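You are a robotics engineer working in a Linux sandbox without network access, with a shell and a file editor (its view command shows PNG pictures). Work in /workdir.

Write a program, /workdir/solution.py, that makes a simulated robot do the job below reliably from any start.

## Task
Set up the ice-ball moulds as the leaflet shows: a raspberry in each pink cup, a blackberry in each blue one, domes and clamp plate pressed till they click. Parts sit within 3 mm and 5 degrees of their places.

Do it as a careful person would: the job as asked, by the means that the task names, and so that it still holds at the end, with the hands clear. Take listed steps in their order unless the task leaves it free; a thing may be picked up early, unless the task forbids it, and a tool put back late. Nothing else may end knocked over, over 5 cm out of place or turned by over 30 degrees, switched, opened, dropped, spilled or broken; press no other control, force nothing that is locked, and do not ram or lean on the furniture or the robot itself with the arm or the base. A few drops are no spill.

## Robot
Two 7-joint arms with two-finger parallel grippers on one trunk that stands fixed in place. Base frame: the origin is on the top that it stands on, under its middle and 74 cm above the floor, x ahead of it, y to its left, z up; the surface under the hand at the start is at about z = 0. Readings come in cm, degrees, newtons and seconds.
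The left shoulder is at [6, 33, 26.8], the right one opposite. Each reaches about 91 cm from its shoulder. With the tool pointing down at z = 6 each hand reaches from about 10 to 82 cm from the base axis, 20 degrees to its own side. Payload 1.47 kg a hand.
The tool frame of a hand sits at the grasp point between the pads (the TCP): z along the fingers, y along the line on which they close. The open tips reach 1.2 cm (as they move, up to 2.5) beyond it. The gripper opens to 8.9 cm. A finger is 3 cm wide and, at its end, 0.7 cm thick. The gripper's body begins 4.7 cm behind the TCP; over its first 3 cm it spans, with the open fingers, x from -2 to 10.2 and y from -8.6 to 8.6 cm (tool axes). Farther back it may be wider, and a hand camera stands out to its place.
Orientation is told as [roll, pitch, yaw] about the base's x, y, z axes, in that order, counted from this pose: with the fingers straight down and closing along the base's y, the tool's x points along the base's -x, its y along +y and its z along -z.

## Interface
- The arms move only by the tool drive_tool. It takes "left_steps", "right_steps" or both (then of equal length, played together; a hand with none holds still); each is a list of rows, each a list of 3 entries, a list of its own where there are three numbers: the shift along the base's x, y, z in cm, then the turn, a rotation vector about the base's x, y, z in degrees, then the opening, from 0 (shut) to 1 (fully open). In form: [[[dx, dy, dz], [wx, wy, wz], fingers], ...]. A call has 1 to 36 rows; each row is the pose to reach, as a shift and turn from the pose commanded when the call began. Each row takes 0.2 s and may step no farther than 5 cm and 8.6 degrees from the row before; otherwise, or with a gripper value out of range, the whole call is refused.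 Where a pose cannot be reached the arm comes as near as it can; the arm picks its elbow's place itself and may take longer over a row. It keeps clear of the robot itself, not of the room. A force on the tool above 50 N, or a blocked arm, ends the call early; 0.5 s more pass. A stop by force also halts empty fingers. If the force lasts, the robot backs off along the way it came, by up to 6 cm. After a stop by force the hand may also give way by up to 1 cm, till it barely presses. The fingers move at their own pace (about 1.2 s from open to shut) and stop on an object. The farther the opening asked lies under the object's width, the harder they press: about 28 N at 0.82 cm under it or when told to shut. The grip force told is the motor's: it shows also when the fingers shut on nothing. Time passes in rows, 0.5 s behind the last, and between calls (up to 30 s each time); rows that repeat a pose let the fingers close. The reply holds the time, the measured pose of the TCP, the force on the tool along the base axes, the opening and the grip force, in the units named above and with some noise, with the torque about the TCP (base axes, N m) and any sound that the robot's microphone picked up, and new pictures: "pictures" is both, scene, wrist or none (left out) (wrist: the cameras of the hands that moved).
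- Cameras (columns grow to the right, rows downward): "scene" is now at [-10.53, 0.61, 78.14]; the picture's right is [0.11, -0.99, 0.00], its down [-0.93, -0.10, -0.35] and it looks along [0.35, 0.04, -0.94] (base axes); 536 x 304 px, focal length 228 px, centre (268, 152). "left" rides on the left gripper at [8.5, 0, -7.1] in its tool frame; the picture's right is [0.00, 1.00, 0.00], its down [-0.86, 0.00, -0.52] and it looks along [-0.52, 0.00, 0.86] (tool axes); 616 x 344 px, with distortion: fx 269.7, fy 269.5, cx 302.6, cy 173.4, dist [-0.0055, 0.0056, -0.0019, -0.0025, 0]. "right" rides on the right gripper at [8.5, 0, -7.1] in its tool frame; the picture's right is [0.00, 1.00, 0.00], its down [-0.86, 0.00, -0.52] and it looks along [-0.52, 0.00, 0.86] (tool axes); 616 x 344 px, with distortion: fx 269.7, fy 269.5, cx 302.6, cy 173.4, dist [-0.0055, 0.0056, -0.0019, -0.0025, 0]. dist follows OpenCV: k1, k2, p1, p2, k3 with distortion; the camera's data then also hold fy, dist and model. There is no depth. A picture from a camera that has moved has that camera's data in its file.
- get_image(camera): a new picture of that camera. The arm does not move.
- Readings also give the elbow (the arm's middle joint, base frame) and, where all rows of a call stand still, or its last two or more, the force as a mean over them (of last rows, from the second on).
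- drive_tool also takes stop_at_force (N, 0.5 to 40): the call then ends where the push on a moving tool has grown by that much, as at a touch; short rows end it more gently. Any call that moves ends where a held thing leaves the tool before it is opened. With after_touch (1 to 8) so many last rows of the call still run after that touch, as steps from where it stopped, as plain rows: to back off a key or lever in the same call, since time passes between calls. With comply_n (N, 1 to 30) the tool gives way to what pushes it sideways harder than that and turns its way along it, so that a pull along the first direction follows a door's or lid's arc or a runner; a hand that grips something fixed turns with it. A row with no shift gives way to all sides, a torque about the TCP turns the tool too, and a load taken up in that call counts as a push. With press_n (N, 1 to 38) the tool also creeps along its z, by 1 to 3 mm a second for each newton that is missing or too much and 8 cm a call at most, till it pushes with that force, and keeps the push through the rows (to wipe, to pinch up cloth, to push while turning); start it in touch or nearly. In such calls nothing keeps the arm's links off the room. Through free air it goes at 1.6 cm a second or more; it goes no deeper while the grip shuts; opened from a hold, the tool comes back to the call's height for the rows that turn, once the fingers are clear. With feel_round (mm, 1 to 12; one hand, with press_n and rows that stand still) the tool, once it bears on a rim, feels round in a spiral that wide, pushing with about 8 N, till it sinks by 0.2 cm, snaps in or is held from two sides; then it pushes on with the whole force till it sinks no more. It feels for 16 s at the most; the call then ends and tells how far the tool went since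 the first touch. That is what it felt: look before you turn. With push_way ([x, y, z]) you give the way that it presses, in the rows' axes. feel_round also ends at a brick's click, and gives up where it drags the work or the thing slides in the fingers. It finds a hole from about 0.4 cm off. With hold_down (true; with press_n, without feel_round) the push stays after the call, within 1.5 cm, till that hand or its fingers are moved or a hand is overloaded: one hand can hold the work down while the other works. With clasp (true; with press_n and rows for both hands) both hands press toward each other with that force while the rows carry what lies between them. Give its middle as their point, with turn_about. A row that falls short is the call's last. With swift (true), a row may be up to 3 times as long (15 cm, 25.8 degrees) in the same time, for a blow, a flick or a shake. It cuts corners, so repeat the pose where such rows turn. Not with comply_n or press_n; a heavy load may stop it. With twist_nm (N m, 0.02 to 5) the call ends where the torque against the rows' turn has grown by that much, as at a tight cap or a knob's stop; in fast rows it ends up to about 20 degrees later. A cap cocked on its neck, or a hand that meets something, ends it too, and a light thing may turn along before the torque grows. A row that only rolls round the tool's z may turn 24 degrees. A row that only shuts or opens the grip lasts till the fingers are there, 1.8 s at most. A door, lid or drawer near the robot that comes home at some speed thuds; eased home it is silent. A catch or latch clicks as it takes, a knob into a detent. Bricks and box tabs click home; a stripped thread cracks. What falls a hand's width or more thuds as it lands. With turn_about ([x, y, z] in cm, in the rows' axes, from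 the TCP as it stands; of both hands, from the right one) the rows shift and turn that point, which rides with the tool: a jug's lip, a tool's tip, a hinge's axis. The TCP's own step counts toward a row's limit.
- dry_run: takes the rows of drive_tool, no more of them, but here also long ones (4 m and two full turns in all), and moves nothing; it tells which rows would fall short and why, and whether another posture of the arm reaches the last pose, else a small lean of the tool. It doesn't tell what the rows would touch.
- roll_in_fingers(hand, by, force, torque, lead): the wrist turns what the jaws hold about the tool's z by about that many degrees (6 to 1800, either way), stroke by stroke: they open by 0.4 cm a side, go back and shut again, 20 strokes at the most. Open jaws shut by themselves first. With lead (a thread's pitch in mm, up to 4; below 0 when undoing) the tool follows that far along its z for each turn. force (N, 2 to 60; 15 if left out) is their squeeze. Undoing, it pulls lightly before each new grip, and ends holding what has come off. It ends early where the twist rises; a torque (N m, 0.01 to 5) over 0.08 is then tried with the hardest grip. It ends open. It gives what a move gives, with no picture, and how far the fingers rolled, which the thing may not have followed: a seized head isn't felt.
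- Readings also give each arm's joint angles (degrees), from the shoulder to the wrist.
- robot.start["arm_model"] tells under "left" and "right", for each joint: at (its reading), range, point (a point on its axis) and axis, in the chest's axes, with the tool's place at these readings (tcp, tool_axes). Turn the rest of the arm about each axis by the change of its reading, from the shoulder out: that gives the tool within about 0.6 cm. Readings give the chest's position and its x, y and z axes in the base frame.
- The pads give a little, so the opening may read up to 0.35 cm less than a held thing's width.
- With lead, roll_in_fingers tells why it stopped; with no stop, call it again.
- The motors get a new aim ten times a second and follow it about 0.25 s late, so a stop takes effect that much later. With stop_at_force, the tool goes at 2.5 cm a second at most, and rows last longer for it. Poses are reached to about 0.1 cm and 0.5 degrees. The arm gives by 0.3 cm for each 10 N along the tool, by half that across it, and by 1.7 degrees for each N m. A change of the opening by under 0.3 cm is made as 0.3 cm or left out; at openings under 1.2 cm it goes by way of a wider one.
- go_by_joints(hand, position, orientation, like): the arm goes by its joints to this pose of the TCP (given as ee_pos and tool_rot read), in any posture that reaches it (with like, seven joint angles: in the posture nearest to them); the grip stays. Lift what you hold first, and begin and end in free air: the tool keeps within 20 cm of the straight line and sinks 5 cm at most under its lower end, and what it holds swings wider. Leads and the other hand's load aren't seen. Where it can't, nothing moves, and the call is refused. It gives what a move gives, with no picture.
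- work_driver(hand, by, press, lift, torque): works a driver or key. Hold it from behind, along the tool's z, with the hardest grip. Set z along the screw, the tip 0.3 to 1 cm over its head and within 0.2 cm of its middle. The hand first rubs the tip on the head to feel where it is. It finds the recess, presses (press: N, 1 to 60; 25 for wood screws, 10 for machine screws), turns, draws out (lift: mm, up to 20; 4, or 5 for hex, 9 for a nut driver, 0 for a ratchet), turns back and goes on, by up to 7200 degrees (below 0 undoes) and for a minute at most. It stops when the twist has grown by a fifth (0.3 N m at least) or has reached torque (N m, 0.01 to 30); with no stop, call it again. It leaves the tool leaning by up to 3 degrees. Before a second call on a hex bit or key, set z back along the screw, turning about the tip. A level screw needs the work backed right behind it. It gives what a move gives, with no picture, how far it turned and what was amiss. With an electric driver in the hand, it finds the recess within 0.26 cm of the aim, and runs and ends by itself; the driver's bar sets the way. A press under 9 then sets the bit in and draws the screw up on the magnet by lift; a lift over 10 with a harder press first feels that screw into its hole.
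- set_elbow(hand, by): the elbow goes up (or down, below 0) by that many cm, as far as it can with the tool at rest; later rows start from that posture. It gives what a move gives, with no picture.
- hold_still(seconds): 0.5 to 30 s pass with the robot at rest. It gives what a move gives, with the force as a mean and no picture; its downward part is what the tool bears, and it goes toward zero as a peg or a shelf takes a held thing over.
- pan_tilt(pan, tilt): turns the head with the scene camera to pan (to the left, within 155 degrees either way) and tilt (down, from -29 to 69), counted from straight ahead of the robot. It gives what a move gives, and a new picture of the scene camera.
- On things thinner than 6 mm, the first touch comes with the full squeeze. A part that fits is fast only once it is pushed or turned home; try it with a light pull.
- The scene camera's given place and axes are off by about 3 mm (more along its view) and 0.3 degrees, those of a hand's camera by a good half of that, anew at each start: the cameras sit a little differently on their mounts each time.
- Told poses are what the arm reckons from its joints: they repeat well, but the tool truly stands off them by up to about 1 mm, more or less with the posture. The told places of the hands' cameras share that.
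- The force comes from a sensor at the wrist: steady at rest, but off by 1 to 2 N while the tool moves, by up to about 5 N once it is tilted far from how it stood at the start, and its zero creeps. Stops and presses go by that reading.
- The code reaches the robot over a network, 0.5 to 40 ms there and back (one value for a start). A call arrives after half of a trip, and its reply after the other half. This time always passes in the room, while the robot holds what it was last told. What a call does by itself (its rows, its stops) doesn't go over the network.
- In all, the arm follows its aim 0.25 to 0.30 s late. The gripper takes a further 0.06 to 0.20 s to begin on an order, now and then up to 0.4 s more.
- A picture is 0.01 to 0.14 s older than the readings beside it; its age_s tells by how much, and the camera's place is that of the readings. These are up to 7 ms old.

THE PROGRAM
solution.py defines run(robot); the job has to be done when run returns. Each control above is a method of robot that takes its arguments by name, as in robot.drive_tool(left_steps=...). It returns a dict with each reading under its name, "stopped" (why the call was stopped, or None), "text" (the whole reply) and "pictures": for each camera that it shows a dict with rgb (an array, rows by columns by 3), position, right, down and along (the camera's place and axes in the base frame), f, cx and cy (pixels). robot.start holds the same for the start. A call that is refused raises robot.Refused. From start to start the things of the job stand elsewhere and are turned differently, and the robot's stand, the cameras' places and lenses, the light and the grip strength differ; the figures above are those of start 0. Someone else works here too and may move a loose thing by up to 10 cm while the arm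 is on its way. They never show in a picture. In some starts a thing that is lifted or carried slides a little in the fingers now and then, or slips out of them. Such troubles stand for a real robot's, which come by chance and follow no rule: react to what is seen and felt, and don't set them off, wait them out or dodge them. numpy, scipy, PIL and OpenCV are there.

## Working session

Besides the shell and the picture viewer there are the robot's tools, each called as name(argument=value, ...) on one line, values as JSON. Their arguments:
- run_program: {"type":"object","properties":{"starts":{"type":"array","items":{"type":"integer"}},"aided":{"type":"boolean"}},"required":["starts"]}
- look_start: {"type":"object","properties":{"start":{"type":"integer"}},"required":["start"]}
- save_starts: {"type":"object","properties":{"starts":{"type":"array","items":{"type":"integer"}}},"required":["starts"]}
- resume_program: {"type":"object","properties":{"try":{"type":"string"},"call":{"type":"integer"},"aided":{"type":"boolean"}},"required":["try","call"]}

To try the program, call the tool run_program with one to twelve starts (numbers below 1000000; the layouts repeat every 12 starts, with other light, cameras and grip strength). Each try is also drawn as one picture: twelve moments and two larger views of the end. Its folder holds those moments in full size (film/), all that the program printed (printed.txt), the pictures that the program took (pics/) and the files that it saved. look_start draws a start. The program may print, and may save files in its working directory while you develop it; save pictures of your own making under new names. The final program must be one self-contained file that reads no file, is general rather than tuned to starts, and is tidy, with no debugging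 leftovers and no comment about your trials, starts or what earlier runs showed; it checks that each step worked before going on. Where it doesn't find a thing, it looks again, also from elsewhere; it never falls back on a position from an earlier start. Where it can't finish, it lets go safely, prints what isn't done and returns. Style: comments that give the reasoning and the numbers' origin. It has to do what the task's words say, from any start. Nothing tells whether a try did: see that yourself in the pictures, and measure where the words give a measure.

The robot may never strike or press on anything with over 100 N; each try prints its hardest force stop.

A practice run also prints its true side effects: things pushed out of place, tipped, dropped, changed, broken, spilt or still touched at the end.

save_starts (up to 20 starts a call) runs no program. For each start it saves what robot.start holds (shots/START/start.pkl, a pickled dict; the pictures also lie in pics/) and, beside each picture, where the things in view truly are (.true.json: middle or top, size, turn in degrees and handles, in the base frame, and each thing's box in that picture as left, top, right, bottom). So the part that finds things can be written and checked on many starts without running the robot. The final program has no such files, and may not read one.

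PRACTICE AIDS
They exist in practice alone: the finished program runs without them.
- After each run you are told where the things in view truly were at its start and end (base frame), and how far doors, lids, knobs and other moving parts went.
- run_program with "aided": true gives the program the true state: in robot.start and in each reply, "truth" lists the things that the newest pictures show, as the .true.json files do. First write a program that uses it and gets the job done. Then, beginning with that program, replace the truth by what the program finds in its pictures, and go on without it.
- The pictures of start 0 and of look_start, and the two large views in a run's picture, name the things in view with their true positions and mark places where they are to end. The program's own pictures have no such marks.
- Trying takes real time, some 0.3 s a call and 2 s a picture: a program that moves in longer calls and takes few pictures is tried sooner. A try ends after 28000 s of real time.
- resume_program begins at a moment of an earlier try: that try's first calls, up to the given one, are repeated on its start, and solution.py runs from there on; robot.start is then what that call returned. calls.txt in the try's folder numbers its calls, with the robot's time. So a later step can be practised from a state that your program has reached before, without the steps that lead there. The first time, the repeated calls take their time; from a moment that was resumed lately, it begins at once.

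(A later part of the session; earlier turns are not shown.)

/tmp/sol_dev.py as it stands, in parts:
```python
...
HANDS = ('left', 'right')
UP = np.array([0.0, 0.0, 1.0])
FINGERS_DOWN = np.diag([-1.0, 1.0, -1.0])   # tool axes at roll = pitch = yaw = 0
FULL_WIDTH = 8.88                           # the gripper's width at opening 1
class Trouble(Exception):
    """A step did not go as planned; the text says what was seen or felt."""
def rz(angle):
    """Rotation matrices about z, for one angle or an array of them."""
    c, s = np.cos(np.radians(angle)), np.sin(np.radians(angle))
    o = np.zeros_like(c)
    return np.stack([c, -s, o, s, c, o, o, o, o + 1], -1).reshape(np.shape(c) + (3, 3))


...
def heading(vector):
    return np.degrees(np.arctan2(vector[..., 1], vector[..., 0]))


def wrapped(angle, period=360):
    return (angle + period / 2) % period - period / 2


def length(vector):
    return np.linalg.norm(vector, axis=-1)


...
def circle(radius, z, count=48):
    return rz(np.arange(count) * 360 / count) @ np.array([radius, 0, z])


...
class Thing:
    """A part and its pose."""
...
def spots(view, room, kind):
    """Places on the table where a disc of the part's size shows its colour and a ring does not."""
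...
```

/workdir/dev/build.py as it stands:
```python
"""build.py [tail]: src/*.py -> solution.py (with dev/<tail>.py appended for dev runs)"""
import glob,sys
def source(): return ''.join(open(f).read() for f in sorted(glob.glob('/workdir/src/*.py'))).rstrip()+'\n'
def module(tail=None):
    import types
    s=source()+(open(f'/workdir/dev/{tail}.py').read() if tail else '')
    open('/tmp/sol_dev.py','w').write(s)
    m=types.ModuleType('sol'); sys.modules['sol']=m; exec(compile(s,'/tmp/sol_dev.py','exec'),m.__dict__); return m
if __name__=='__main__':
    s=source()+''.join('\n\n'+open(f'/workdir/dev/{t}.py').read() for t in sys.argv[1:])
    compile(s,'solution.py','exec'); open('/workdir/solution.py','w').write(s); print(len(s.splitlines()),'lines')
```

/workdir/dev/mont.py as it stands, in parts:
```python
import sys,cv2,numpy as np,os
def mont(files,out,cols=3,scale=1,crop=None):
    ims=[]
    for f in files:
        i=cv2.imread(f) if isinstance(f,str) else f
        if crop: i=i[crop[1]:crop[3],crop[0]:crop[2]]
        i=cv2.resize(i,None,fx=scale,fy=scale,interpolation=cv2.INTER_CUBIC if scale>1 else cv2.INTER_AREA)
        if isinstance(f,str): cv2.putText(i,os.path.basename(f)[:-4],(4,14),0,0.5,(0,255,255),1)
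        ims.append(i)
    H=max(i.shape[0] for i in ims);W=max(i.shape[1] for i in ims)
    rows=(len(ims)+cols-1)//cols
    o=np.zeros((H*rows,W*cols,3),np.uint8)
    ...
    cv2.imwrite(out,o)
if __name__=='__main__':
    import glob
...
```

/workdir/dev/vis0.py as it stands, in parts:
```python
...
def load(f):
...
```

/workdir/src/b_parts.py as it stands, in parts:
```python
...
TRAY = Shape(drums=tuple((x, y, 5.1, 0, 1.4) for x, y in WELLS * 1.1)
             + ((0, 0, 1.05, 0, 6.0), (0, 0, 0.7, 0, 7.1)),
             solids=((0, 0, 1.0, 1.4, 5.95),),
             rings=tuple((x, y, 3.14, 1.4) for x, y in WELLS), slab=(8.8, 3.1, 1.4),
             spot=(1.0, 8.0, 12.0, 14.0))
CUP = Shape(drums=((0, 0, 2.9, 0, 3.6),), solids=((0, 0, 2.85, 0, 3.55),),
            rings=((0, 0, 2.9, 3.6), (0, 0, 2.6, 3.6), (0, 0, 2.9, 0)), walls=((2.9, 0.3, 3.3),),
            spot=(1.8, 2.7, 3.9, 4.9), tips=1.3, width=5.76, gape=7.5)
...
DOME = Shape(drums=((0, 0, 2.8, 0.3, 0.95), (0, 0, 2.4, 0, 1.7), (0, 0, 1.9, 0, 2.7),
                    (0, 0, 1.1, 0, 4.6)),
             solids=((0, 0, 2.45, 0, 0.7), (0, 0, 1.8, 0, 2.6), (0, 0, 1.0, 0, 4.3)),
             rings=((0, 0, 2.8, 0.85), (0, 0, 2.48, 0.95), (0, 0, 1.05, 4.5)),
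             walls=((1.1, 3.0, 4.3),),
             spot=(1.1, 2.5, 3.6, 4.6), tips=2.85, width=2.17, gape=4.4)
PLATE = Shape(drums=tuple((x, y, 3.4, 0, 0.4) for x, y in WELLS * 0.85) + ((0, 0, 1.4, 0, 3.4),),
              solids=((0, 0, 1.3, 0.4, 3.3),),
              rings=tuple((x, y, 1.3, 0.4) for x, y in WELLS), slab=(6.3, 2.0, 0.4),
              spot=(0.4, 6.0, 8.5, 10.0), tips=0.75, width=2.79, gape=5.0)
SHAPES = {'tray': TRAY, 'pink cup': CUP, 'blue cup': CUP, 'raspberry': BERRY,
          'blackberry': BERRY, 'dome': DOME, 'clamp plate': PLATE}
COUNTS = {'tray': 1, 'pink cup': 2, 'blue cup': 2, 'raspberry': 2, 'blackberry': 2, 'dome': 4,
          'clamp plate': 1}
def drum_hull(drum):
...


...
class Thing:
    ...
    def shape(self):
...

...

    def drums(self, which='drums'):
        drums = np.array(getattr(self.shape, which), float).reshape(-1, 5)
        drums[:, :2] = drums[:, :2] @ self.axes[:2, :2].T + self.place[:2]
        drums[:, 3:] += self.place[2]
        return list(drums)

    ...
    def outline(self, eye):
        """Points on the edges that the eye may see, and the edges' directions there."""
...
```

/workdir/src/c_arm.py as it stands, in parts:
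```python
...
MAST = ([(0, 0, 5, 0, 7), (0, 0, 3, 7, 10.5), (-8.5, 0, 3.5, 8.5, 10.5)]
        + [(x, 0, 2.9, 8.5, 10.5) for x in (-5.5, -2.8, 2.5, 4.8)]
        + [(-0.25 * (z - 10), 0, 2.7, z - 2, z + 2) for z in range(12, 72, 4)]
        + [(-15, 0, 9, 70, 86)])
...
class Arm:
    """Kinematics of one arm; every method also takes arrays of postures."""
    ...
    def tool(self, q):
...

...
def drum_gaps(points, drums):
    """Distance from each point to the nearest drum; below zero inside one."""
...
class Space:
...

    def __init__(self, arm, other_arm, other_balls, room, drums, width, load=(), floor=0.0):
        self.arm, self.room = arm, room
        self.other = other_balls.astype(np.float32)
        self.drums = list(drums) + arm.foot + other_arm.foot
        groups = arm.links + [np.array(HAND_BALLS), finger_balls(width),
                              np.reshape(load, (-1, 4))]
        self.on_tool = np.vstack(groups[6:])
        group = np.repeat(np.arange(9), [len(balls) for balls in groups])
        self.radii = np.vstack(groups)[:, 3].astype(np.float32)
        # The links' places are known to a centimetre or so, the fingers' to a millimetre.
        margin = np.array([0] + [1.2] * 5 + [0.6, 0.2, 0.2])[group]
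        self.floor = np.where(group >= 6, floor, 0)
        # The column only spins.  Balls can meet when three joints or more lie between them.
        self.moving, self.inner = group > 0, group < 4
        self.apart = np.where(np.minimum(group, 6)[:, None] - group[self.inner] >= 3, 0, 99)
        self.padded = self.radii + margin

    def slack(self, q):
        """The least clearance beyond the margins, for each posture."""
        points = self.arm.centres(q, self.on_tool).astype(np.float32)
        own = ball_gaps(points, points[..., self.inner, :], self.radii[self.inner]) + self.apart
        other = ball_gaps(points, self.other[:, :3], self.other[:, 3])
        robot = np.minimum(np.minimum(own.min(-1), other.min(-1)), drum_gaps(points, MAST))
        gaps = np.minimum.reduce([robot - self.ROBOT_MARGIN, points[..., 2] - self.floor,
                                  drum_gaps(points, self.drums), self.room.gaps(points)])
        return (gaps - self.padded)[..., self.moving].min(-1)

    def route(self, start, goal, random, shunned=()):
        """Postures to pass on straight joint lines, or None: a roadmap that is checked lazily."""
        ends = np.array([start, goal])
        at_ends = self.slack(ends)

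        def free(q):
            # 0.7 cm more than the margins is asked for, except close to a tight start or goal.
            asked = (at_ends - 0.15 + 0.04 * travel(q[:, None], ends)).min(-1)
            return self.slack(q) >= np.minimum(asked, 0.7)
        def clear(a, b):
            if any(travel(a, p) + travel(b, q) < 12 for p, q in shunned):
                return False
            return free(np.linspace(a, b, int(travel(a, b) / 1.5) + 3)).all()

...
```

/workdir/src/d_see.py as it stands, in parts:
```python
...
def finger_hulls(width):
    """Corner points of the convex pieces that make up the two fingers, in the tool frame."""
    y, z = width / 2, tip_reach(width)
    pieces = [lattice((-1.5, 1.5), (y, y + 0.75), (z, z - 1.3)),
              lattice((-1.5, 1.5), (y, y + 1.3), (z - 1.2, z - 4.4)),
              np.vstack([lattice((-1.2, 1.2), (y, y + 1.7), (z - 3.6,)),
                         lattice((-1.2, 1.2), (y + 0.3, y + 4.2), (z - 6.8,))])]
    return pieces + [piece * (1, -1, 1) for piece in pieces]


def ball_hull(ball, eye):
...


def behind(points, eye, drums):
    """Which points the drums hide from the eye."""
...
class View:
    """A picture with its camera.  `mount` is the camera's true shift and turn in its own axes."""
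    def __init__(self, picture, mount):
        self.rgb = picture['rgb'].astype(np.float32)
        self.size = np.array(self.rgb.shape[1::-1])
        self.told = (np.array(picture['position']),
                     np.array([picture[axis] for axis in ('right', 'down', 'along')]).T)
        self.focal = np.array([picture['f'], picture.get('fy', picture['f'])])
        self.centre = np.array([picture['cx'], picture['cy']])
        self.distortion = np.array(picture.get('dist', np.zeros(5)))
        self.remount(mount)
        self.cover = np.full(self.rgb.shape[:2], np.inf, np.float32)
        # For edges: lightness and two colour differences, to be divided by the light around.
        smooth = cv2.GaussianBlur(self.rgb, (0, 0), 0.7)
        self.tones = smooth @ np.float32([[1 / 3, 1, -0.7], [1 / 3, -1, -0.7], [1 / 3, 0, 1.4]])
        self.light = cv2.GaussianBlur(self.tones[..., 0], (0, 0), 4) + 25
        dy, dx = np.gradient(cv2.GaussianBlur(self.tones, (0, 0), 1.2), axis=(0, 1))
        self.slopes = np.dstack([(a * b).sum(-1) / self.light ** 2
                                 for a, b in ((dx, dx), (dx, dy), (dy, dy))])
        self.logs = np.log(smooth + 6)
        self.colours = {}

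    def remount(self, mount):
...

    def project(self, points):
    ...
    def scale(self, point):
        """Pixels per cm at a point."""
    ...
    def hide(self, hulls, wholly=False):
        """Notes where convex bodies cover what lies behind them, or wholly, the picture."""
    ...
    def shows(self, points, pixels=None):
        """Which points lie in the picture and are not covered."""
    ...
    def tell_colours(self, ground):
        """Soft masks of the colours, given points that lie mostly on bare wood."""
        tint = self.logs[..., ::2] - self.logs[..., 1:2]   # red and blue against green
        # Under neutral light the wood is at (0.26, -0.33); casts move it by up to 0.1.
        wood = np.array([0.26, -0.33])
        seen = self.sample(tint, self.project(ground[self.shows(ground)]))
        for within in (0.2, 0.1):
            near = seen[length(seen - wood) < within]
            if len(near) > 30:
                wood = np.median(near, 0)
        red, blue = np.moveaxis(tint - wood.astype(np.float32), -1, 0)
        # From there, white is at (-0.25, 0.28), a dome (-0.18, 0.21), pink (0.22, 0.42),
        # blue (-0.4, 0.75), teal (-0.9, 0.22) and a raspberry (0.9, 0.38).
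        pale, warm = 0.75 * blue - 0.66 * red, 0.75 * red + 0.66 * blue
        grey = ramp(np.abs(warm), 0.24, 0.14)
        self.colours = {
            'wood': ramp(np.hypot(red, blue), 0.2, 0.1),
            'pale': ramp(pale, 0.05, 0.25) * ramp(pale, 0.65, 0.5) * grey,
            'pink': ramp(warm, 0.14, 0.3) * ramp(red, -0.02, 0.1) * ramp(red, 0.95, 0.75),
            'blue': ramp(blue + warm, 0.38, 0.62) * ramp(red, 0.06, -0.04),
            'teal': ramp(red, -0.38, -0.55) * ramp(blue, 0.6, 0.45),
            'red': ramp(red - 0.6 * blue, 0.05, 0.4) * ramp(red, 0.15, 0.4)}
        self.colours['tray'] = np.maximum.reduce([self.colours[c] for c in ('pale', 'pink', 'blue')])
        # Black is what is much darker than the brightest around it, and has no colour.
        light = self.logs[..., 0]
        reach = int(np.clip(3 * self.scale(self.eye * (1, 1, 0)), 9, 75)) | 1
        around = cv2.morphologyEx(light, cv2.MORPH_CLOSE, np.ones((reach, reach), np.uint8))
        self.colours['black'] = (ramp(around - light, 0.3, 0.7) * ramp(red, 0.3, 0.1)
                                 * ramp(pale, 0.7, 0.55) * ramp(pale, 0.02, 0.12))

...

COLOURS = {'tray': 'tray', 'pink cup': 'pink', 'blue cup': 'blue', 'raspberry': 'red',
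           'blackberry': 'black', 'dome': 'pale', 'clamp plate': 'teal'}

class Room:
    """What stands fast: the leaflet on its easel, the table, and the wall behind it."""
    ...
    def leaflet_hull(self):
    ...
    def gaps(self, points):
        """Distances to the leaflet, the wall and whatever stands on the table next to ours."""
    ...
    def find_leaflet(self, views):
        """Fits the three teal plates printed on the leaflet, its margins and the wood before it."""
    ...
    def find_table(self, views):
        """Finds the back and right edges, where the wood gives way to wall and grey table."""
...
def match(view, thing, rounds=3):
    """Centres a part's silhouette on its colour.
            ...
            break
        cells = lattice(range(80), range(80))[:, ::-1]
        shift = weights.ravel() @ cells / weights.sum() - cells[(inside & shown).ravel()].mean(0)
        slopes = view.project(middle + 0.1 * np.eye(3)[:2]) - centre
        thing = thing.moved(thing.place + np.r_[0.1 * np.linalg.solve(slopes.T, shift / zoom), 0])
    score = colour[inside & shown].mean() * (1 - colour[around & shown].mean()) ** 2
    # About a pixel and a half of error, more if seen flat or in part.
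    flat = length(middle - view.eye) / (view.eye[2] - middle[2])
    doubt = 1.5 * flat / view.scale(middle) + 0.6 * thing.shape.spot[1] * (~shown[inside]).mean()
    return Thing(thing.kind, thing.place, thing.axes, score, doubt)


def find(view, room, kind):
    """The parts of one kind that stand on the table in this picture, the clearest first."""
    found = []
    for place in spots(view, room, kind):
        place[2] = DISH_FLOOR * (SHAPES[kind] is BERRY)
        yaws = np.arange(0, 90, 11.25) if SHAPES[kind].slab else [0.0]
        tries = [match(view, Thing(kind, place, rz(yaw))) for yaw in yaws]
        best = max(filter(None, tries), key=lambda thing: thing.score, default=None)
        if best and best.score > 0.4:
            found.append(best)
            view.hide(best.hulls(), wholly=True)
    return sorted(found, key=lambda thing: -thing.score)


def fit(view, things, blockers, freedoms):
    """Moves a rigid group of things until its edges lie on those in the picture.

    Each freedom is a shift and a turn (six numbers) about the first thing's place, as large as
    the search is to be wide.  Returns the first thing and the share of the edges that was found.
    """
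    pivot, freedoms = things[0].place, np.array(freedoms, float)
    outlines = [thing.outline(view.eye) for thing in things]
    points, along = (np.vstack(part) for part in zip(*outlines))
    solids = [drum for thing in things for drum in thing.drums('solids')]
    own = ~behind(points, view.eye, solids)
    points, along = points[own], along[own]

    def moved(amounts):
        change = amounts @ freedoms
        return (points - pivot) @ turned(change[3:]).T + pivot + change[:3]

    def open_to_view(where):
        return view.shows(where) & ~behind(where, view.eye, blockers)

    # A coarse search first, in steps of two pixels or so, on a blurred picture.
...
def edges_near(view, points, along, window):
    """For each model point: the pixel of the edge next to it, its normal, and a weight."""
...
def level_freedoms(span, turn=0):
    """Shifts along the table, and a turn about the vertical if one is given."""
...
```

View /workdir/view/a.png

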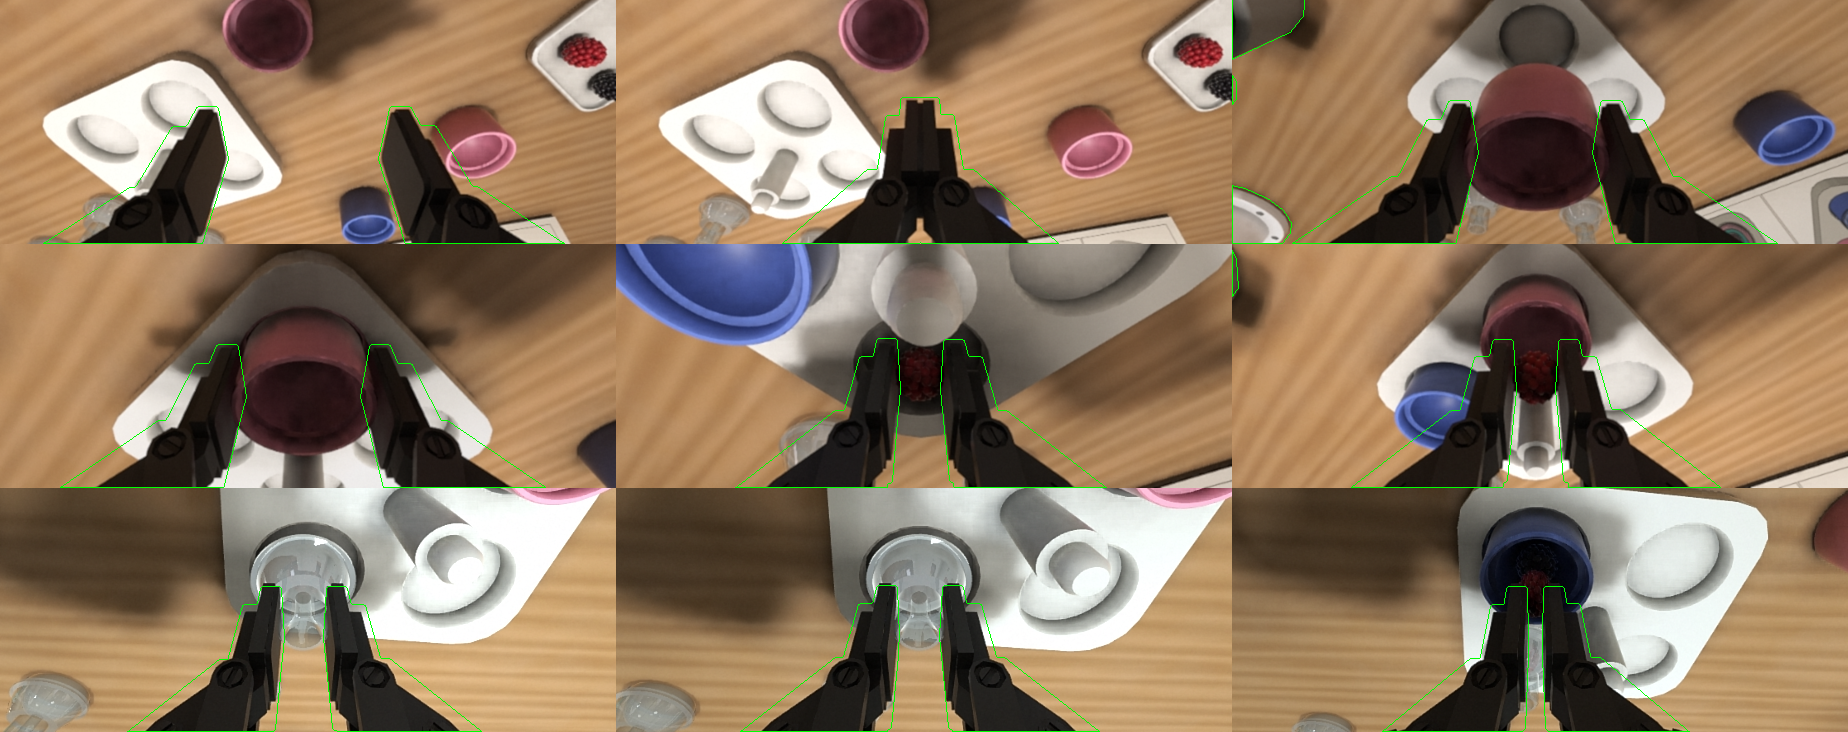

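```bash
cd /workdir
sed -i 's/lattice((-1.5, 1.5), (y, y + 0.75), (z, z - 1.3))/lattice((-1.5, 1.5), (y, y + 0.75), (z, z - 1.6))/; s/(y, y + 1.3), (z - 1.2, z - 4.4))/(y, y + 1.3), (z - 1.5, z - 4.4))/' src/d_see.py
cat >> src/d_see.py <<'E'
def calibrate(views, things):
    """The mount that makes pictures of the same things, from several sides, agree."""
    pivot, found = things[0].place, []
    for view in views:
        seen, share = fit(view, things, [], level_freedoms(0.6, 2))
        if share > 0.35:
            points, along = visible_edges(view, things)
            turn = seen.axes @ things[0].axes.T
            shown = view.shows((points - pivot) @ turn.T + seen.place)
            points, along = points[shown] - pivot, along[shown]
            found.append((view, points, *edges_near(view, points @ turn.T + seen.place, along, 2.0)))
    if len(found) < 3:
        return None

    def misses(unknowns):
        mount, shift, turn = unknowns[:6], np.r_[unknowns[6:8], 0], rz(unknowns[8])
        result = [mount / 0.17]   # a hand camera is off by about 1.7 mm and 0.17 degrees
        for view, points, targets, normals, weights in found:
            view.remount(mount)
            pixels = view.project(points @ turn.T + pivot + shift)
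            miss = ((pixels - targets) * normals).sum(-1)
            result.append(weights * miss / np.sqrt(1 + (miss / 0.7) ** 2 * robust))
        return np.concatenate(result)

    unknowns = np.zeros(9)
    for robust in (0.1, 1):   # stray edges are discounted only once the rest is close
        unknowns = least_squares(misses, unknowns).x
    return unknowns[:6]


E
python3 - <<'E'
s=open('src/d_see.py').read()
s=s.replace('''    outlines = [thing.outline(view.eye) for thing in things]
    points, along = (np.vstack(part) for part in zip(*outlines))
    solids = [drum for thing in things for drum in thing.drums('solids')]
    own = ~behind(points, view.eye, solids)
    points, along = points[own], along[own]
''','''    points, along = visible_edges(view, things)
''')
s=s.replace('''def fit(view, things''','''def visible_edges(view, things):
    """The things' edge points, and directions, that the things themselves do not hide."""
    outlines = [thing.outline(view.eye) for thing in things]
    points, along = (np.vstack(part) for part in zip(*outlines))
    free = ~behind(points, view.eye, drums_of(things, 'solids'))
    return points[free], along[free]


def fit(view, things''')
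s=s.replace('''        pale, warm = 0.75''','''        self.tint = {'red': red, 'blue': blue}
        pale, warm = 0.75''').replace("        self.colours = {}\n","        self.tint, self.colours = {}, {}\n")
open('src/d_see.py','w').write(s)
s=open('src/b_parts.py').read()
s=s.replace("def drums(self, which='drums'):","def drums(self, which):")
s+='''def drums_of(things, which='drums'):
    return [drum for thing in things for drum in thing.drums(which)]


def hulls_of(things):
    return [hull for thing in things for hull in thing.hulls()]


'''
open('src/b_parts.py','w').write(s)
s=open('src/c_arm.py').read()
s=s.replace('''    def __init__(self, arm, other_arm, other_balls, room, drums, width, load=(), floor=0.0):
        self.arm, self.room = arm, room
        self.other = other_balls.astype(np.float32)
        self.drums = list(drums) + arm.foot + other_arm.foot
''','''    def __init__(self, arm, other_balls, room, drums, width, load, floor, shunned):
        """Hand and load stay above `floor`; the load also keeps out of the `shunned` drums."""
        self.arm, self.room, self.drums, self.shunned = arm, room, drums, shunned
        self.other = other_balls.astype(np.float32)
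''')
s=s.replace("        self.floor = np.where(group >= 6, floor, 0)\n","        self.floor = np.array([1.4] * 6 + [max(floor, 1.4), floor, floor])[group]\n        self.loaded = group == 8\n")
s=s.replace('''        return (gaps - self.padded)[..., self.moving].min(-1)
''','''        if len(self.shunned):
            gaps[..., self.loaded] = np.minimum(
                gaps[..., self.loaded], drum_gaps(points[..., self.loaded, :], self.shunned))
        return (gaps - self.padded)[..., self.moving].min(-1)
''')
s=s.replace("def route(self, start, goal, random, shunned=()):","def route(self, start, goal, random, refused):").replace("for p, q in shunned):","for p, q in refused):")
open('src/c_arm.py','w').write(s)
E
cat > src/e_body.py <<'E'
# ---------------------------------------------------------------------------------------------
# The robot: readings, short straight moves, moves by the joints, and pictures.

class Body:

    def __init__(self, robot):
        self.robot, self.readings = robot, robot.start
        self.arms = {hand: Arm(robot.start, hand) for hand in HANDS}
        self.asked = {hand: self.width(hand) for hand in HANDS}
        self.mounts = {camera: np.zeros(6) for camera in HANDS + ('scene',)}
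        self.clicks = 0

    def note(self, reply):
        self.readings = reply
        self.clicks += any(sound in str(reply.get('heard')) for sound in ('snap', 'click'))
        return reply

    def pose(self, hand):
        angles = Rotation.from_euler('xyz', self.readings[hand + '_tool_rot'], degrees=True)
        return np.array(self.readings[hand + '_ee_pos']), angles.as_matrix() @ FINGERS_DOWN

    def joints(self, hand):
        return np.array(self.readings[hand + '_joint angles'])

    def width(self, hand):
        return self.readings[hand + '_gripper_width']

    def squeeze(self, hand):
        return self.readings[hand + '_finger_force']

    def force(self, hand):
        return np.array(self.readings[hand + '_ft_force'])

    def drive(self, hand, place=None, axes=None, width=None, rest=0, step=2.5, **options):
        """Goes straight to a pose, `step` in a row, and rests there for so many rows.

        Returns why the call was stopped, or None.
        """
        here, now = self.pose(hand)
        shift = np.zeros(3) if place is None else place - here
        turn = Rotation.from_matrix(np.eye(3) if axes is None else axes @ now.T)
        turn = turn.as_rotvec(degrees=True)
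        if width is not None:
            self.asked[hand] = width
        opening = float(np.clip(self.asked[hand] / FULL_WIDTH, 0, 1))
        count = int(min(max(length(shift) / step, length(turn) / 6), 28)) + 1
        rows = [[(share * shift).tolist(), (share * turn).tolist(), opening]
                for share in np.minimum(np.arange(1, count + rest + 1) / count, 1)]
        try:
            return self.note(self.robot.drive_tool(**{hand + '_steps': rows}, **options))['stopped']
        except self.robot.Refused as refusal:
            raise Trouble(f'a move of the {hand} hand was refused: {refusal}') from refusal

    def swing(self, hand, goal):
        """Goes along the straight joint line to a posture.  Returns False if it is refused."""
        arm = self.arms[hand]
        line = np.linspace(self.joints(hand), goal, 17)
        places, axes = arm.tool(line)
        # The robot takes such a move only if the tool neither strays nor sinks much.
        strays = length(places - np.linspace(places[0], places[-1], 17)).max()
        sinks = places[[0, -1], 2].min() - places[:, 2].min()
        if strays > 15 or sinks > 3.5:
            return self.swing(hand, line[8]) and self.swing(hand, goal)
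        angles = Rotation.from_matrix(axes[-1] @ FINGERS_DOWN).as_euler('xyz', degrees=True)
        try:
            reply = self.robot.go_by_joints(hand=hand, position=places[-1].tolist(),
                                            orientation=angles.tolist(), like=goal.tolist())
        except self.robot.Refused:
            return False
        if self.note(reply)['stopped']:
            raise Trouble(f'the {hand} arm was stopped on its way: {reply["stopped"]}')
        return True

    def view(self, camera, room):
        """The camera's picture of the last reply, with robot and leaflet marked as cover."""
        view = View(self.readings['pictures'][camera], self.mounts[camera])
        hulls = [drum_hull(drum) for drum in MAST[:-1]]
        for hand, arm in self.arms.items():
            place, axes = self.pose(hand)
            balls = arm.balls(self.joints(hand), self.width(hand)) + (0, 0, 0, 0.8)
            if hand == camera:   # of its own hand, a camera sees only the fingers
                balls = balls[:sum(map(len, arm.links[:5]))]
            hulls += [ball_hull(ball, view.eye) for ball in balls]
            hulls += [place + hull @ axes.T for hull in finger_hulls(self.width(hand))]
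            hulls += [drum_hull(drum) for drum in arm.foot]
        view.hide(hulls + ([room.leaflet_hull()] if room.leaflet else []))
        view.tell_colours(room.ground)
        return view


E
cat > src/f_map.py <<'E'
# ---------------------------------------------------------------------------------------------
# What is where.  Things may be moved at any time, so every picture corrects the map.

class Map:

    def __init__(self):
        self.room = Room()
        self.tray = None
        self.laid = []    # the parts that are set up, with poses in the tray's frame
        self.loose = []

    def seated(self, part):
        """A part with its pose in the tray's frame, as it stands in the base frame."""
        return part.moved(self.tray.place + self.tray.axes @ part.place, self.tray.axes @ part.axes)

    def stack(self):
        """The tray and all that is in it."""
        return [self.tray] + [self.seated(part) for part in self.laid] if self.tray else []

    def edged_stack(self):
        """The stack's parts whose edges can be fitted; a dome hides the rim of its cup."""
        return [thing for thing in self.stack() if thing.shape in (TRAY, CUP, PLATE)]

    def obstacles(self, but=None):
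        return [drum + (0, 0, min(thing.doubt, 1.5), 0, 0) for thing in self.stack() + self.loose
                if thing is not but for drum in thing.drums('drums')]

    def of_kind(self, kind):
        return [thing for thing in self.loose if thing.kind == kind]

    def missing(self):
        kinds = [thing.kind for thing in self.stack() + self.loose]
        return [kind for kind, count in COUNTS.items() if kinds.count(kind) < count]

    def fit_tray(self, view, guess, span, turn):
        """The tray's pose near a guess, by its edges and those of what is in it."""
        known, self.tray = self.tray, guess
        things, domes = self.edged_stack(), [t for t in self.stack() if t.shape is DOME]
        self.tray = known
        tray, share = fit(view, things, drums_of(domes), level_freedoms(span, turn))
        tray.doubt = view.error + 0.4 / view.scale(tray.place)
        return tray, share

    def track_tray(self, view):
        """Follows the tray; returns whether this picture showed it."""
        if self.tray:
            tray, share = self.fit_tray(view, self.tray, 0.7 + self.tray.doubt, 3)
            if share > TRAY_SURE:
                # A poorer look counts only if it tells that the tray has moved.
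                if (tray.doubt < self.tray.doubt + 0.01 or view.scale(tray.place) > 11
                        or length(tray.place - self.tray.place) > 0.3 + 2 * tray.doubt):
                    self.tray = tray
                return True
        # It has been moved, or is not in the picture.  Square as it is, it is taken to have turned
        # least; at first, to face as the leaflet does.
        facing = self.tray.yaw if self.tray else heading(self.room.leaflet[1][:, 0])
        guesses = candidates(view, self.room, 'tray')
        fits = [self.fit_tray(view, guess.moved(guess.place, rz(
            facing + wrapped(guess.yaw - facing, 90))), 2.0, 9) for guess in guesses[:2]]
        tray, share = max(fits, key=lambda result: result[1], default=(None, 0))
        if share > TRAY_SURE:
            self.tray = tray
        elif self.tray:
            wood, shown = view.share('wood', self.tray.place + circle(5, 1.4))
            if (wood * shown).mean() > 0.4:
                self.tray.doubt = 10.0
        return share > TRAY_SURE

    def notice(self, view):
        """Adds the loose things that a picture shows, and drops those that it shows to be gone."""
        view.hide(hulls_of(self.stack()), wholly=True)
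        kept = []
        for thing in self.loose:
            there = match(view, thing, 0)
            others = drums_of(other for other in self.loose if other is not thing)
            middle = thing.place + thing.shape.spot[0] * UP
            if (not there or there.score > 0.15 or there.doubt > max(0.6, thing.doubt)
                    or behind(middle[None], view.eye, others)[0]):
                kept.append(thing)
        self.loose = kept
        # Big things come first: each hides its patch of the picture from the search for the next.
        for kind in ('clamp plate', 'pink cup', 'blue cup', 'raspberry', 'blackberry', 'dome'):
            if sum(part.kind == kind for part in self.laid) == COUNTS[kind]:
                continue
            for new in candidates(view, self.room, kind):
                view.hide(new.hulls(), wholly=True)
                rivals = [old for old in self.loose if length((old.place - new.place)[:2])
                          < max(old.shape.spot[1], new.shape.spot[1], 2.2)]
                if any(old.doubt < new.doubt and length(old.place - new.place) < 2 * new.doubt + 0.3
                       or old.shape.spot[1] > new.shape.spot[1] for old in rivals):
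                    continue
                self.loose = [old for old in self.loose if old not in rivals] + [new]


E
python3 - <<'E'
s=open('src/d_see.py').read()
s=s.replace('''def find(view, room, kind):
    """The parts of one kind that stand on the table in this picture, the clearest first."""''','''def candidates(view, room, kind):
    """What looks like parts of one kind on the table in this picture, the clearest first."""''')
s=s.replace('''        if best and best.score > 0.4:
            found.append(best)
            view.hide(best.hulls(), wholly=True)
''','''        if best and best.score > 0.42 and all(
                length(best.place - other.place) > SHAPES[kind].spot[1] for other in found):
            found.append(best)
''')
s=s.replace('''        self.remount(mount)
        self.cover''','''        self.remount(mount)
        # What the camera's told pose is good for, on the table: the head's is far off and coarser.
        self.error = 0.05 if np.any(mount) else 0.25 if 'dist' in picture else 0.7
        self.cover''')
s=s.replace("    doubt = 1.5 * flat / view.scale(middle) + 0.6 * thing.shape.spot[1] * (~shown[inside]).mean()\n","    doubt = (view.error + 1.5 * flat / view.scale(middle)\n             + 0.6 * thing.shape.spot[1] * (~shown[inside]).mean())\n")
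open('src/d_see.py','w').write(s)
s=open('src/f_map.py').read()
s=s.replace("class Map:\n","TRAY_SURE = 0.5   # the share of its edges that has to show for the tray to count as seen\n\n\nclass Map:\n")
open('src/f_map.py','w').write(s)
E
cat > dev/t7.py <<'E'
import sys,pickle,time,json; sys.path.insert(0,'dev')
import build; S=build.module(); globals().update({k:v for k,v in S.__dict__.items() if k[0]!='_'})
from mont import mont
NAMES={'blue mould cup':'blue cup','pink mould cup':'pink cup','frosted dome':'dome','large blackberry':'blackberry','large raspberry':'raspberry','teal clamp plate':'clamp plate','white mould tray':'tray'}
class Rb: pass
def overlay(v,things,sc=1.5):
    im=cv2.resize(np.uint8(v.rgb[...,::-1]),None,fx=sc,fy=sc,interpolation=cv2.INTER_CUBIC)
    P,_=visible_edges(v,things)
    for u in v.project(P[v.shows(P)]): cv2.circle(im,tuple(np.int32((u+.5)*sc)),1,(0,255,0),-1)
    return im
if __name__=='__main__':
  S.TRAY_SURE=0.3; out=[]
  for s in range(32):
    rb=Rb(); rb.start=st=pickle.load(open(f'shots/{s}/start.pkl','rb')); b=Body(rb); m=Map()
    m.room.find_leaflet([b.view(c,m.room) for c in st['pictures']]); V=[b.view(c,m.room) for c in ('scene','left','right')]; m.room.find_table(V)
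    tr={(t['name'],tuple(t['centre'])):t for c in ('scene','left','right') for t in json.load(open(f'shots/{s}/pics/000_{c}.true.json'))['things']}.values()
    T=[t for t in tr if 'tray' in t['name']][0]; line=[]
    for v in V:
        for g in candidates(v,m.room,'tray'):
            t,sh=m.fit_tray(v,g,2.,9); line.append('%.2f/%.2f e%.1f,%.0f'%(g.score,sh,length(t.place[:2]-T['centre'][:2]),wrapped(t.yaw-T['yaw'],90)))
        line.append('|')
    print(s,*line)
E
python3 dev/t7.py
```

```text
0 0.48/0.99 e0.6,0 | | |
1 0.92/0.90 e0.8,1 | | 0.77/0.79 e0.4,0 |
2 0.64/0.93 e0.7,0 | | |
3 0.83/0.91 e0.6,-1 | | 0.68/0.99 e0.1,-0 |
4 0.90/0.88 e0.2,0 | 0.47/0.35 e6.7,24 | |
5 0.60/0.92 e0.8,0 | | |
6 0.79/0.89 e1.3,1 | | 0.44/0.97 e0.5,0 |
7 0.81/0.93 e1.0,0 | | |
8 0.86/0.99 e0.3,-0 | 0.91/0.51 e0.2,-0 | |
9 0.69/0.98 e1.1,-0 0.49/0.45 e32.8,-2 | | |
10 0.85/0.97 e0.7,0 | | |
11 0.92/0.93 e0.1,-1 | 0.83/0.85 e0.3,0 | 0.77/0.97 e0.1,-1 |
12 0.63/0.90 e0.3,0 | | |
13 0.89/0.92 e0.8,1 | | |
14 0.62/0.95 e1.0,-0 | | |
15 0.92/0.92 e1.0,-0 | | 0.52/1.00 e0.1,-1 |
16 0.89/0.90 e0.5,1 | 0.48/0.34 e8.3,44 | |
17 0.48/0.88 e0.5,0 0.43/0.52 e26.0,-20 | | 0.77/0.99 e0.2,0 |
18 0.75/0.87 e0.8,1 | | |
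19 0.85/0.96 e0.2,-0 | | |
20 0.84/0.90 e0.7,-0 | 0.89/0.86 e0.2,0 | 0.42/0.31 e35.1,-43 |
21 0.73/0.99 e0.4,-0 0.58/0.59 e32.8,5 | | |
22 0.91/0.93 e0.4,0 | 0.68/1.00 e0.4,0 | |
23 0.92/0.89 e0.3,-0 | 0.78/0.95 e0.1,-0 | 0.51/0.99 e0.3,-0 |
24 0.56/0.97 e1.3,-0 | | |
25 0.87/0.97 e0.8,0 | 0.74/1.00 e0.1,1 | |
26 0.56/0.91 e0.2,-0 | | |
27 0.81/0.87 e0.8,-1 | | 0.72/0.99 e0.2,-0 |
28 0.87/0.90 e0.6,0 | 0.42/0.38 e8.5,-45 | |
29 0.69/0.97 e0.4,0 | | |
30 0.81/0.96 e1.2,1 | 0.74/0.58 e0.8,1 | 0.49/0.25 e43.8,11 0.43/1.00 e0.3,1 |
31 0.85/0.91 e1.2,-0 | | |
```

```bash
cd /workdir && cat > /tmp/x.py <<'E'
exec(open('dev/t7.py').read().split("if __name__")[0])
for s in (0,17,24):
    rb=Rb(); rb.start=st=pickle.load(open(f'shots/{s}/start.pkl','rb')); b=Body(rb); m=Map()
    m.room.find_leaflet([b.view(c,m.room) for c in st['pictures']]); V=[b.view(c,m.room) for c in ('scene','left','right')]; m.room.find_table(V)
    v=V[0]; T=[t for t in json.load(open(f'shots/{s}/pics/000_scene.true.json'))['things'] if 'tray' in t['name']][0]
    print(T['centre'],T['yaw'],spots(v,m.room,'tray'))
    for n in (0,1,3,6): t=match(v,Thing('tray',np.r_[T['centre'][:2],0.],rz(T['yaw'])),n); print(n,t.place.round(1),round(t.score,2))
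    print([(t.place.round(1),t.yaw,t.score) for t in candidates(v,m.room,'tray')])
E
python3 /tmp/x.py
```

```text
[19.7, 9.5, 3.5] -84.0 [array([20.40947723,  9.51554966,  0.        ]), array([41.64625549, 31.28707504,  0.        ]), array([-0.78943604, -8.75617981,  0.        ]), array([29.8470974 , 49.91581345,  0.        ]), array([ 0.46473953, 14.73162651,  0.        ])]
0 [19.7  9.5  0. ] 0.55
1 [19.5  9.2  0. ] 0.52
3 [19.5  9.2  0. ] 0.52
6 [19.5  9.2  0. ] 0.52
[(array([19.6,  9.2,  0. ]), np.float64(11.25), np.float32(0.47594073))]
[29.7, -16.6, 3.5] -45.0 [array([ 30.84886169, -16.25521088,   0.        ]), array([10.15141106, 13.10659218,  0.        ]), array([ 5.5719738 , -5.90731716,  0.        ]), array([ 53.33255005, -44.58776855,   0.        ])]
0 [ 29.7 -16.6   0. ] 0.49
1 [ 29.5 -16.3   0. ] 0.46
3 [ 29.5 -16.    0. ] 0.46
6 [ 29.6 -16.    0. ] 0.46
[(array([ 29.6, -16.2,   0. ]), np.float64(33.75), np.float32(0.4791537)), (array([ 6.3, -5.7,  0. ]), np.float64(33.75), np.float32(0.42742983))]
[19.7, 9.5, 3.5] -84.0 [array([20.71757317, 10.85675621,  0.        ]), array([41.31535339, 33.26727676,  0.        ]), array([-0.86713505, -8.54943752,  0.        ]), array([ 1.28307581, 25.94152641,  0.        ])]
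0 [19.7  9.5  0. ] 0.44
1 [19.7 10.2  0. ] 0.56
3 [19.7 10.3  0. ] 0.57
6 [19.7 10.3  0. ] 0.57
[(array([19.7, 10.3,  0. ]), np.float64(0.0), np.float32(0.5580144))]
```

```bash
cd /workdir && cat >> /tmp/x.py <<'E'
    u=np.int32(v.project(np.r_[T['centre'][:2],1.])); sl=np.s_[u[1]-40:u[1]+40,u[0]-40:u[0]+40]
    globals().setdefault('ims',[]).extend([np.uint8(v.rgb[sl][...,::-1]),np.uint8(255*np.dstack([v.colours['tray'][sl]]*3))])
    print(v.rgb[u[1]+12,u[0]],v.tint['red'][u[1]+12,u[0]],v.tint['blue'][u[1]+12,u[0]])
mont(ims,'view/a.png',6,3)
E
python3 /tmp/x.py | grep -v '^[0-9] \|array'
```

```text
[193. 189. 183.] -0.23371124 0.27694845
[202. 196. 186.] -0.23160267 0.25927496
[231. 218. 195.] -0.23629665 0.28409433
```

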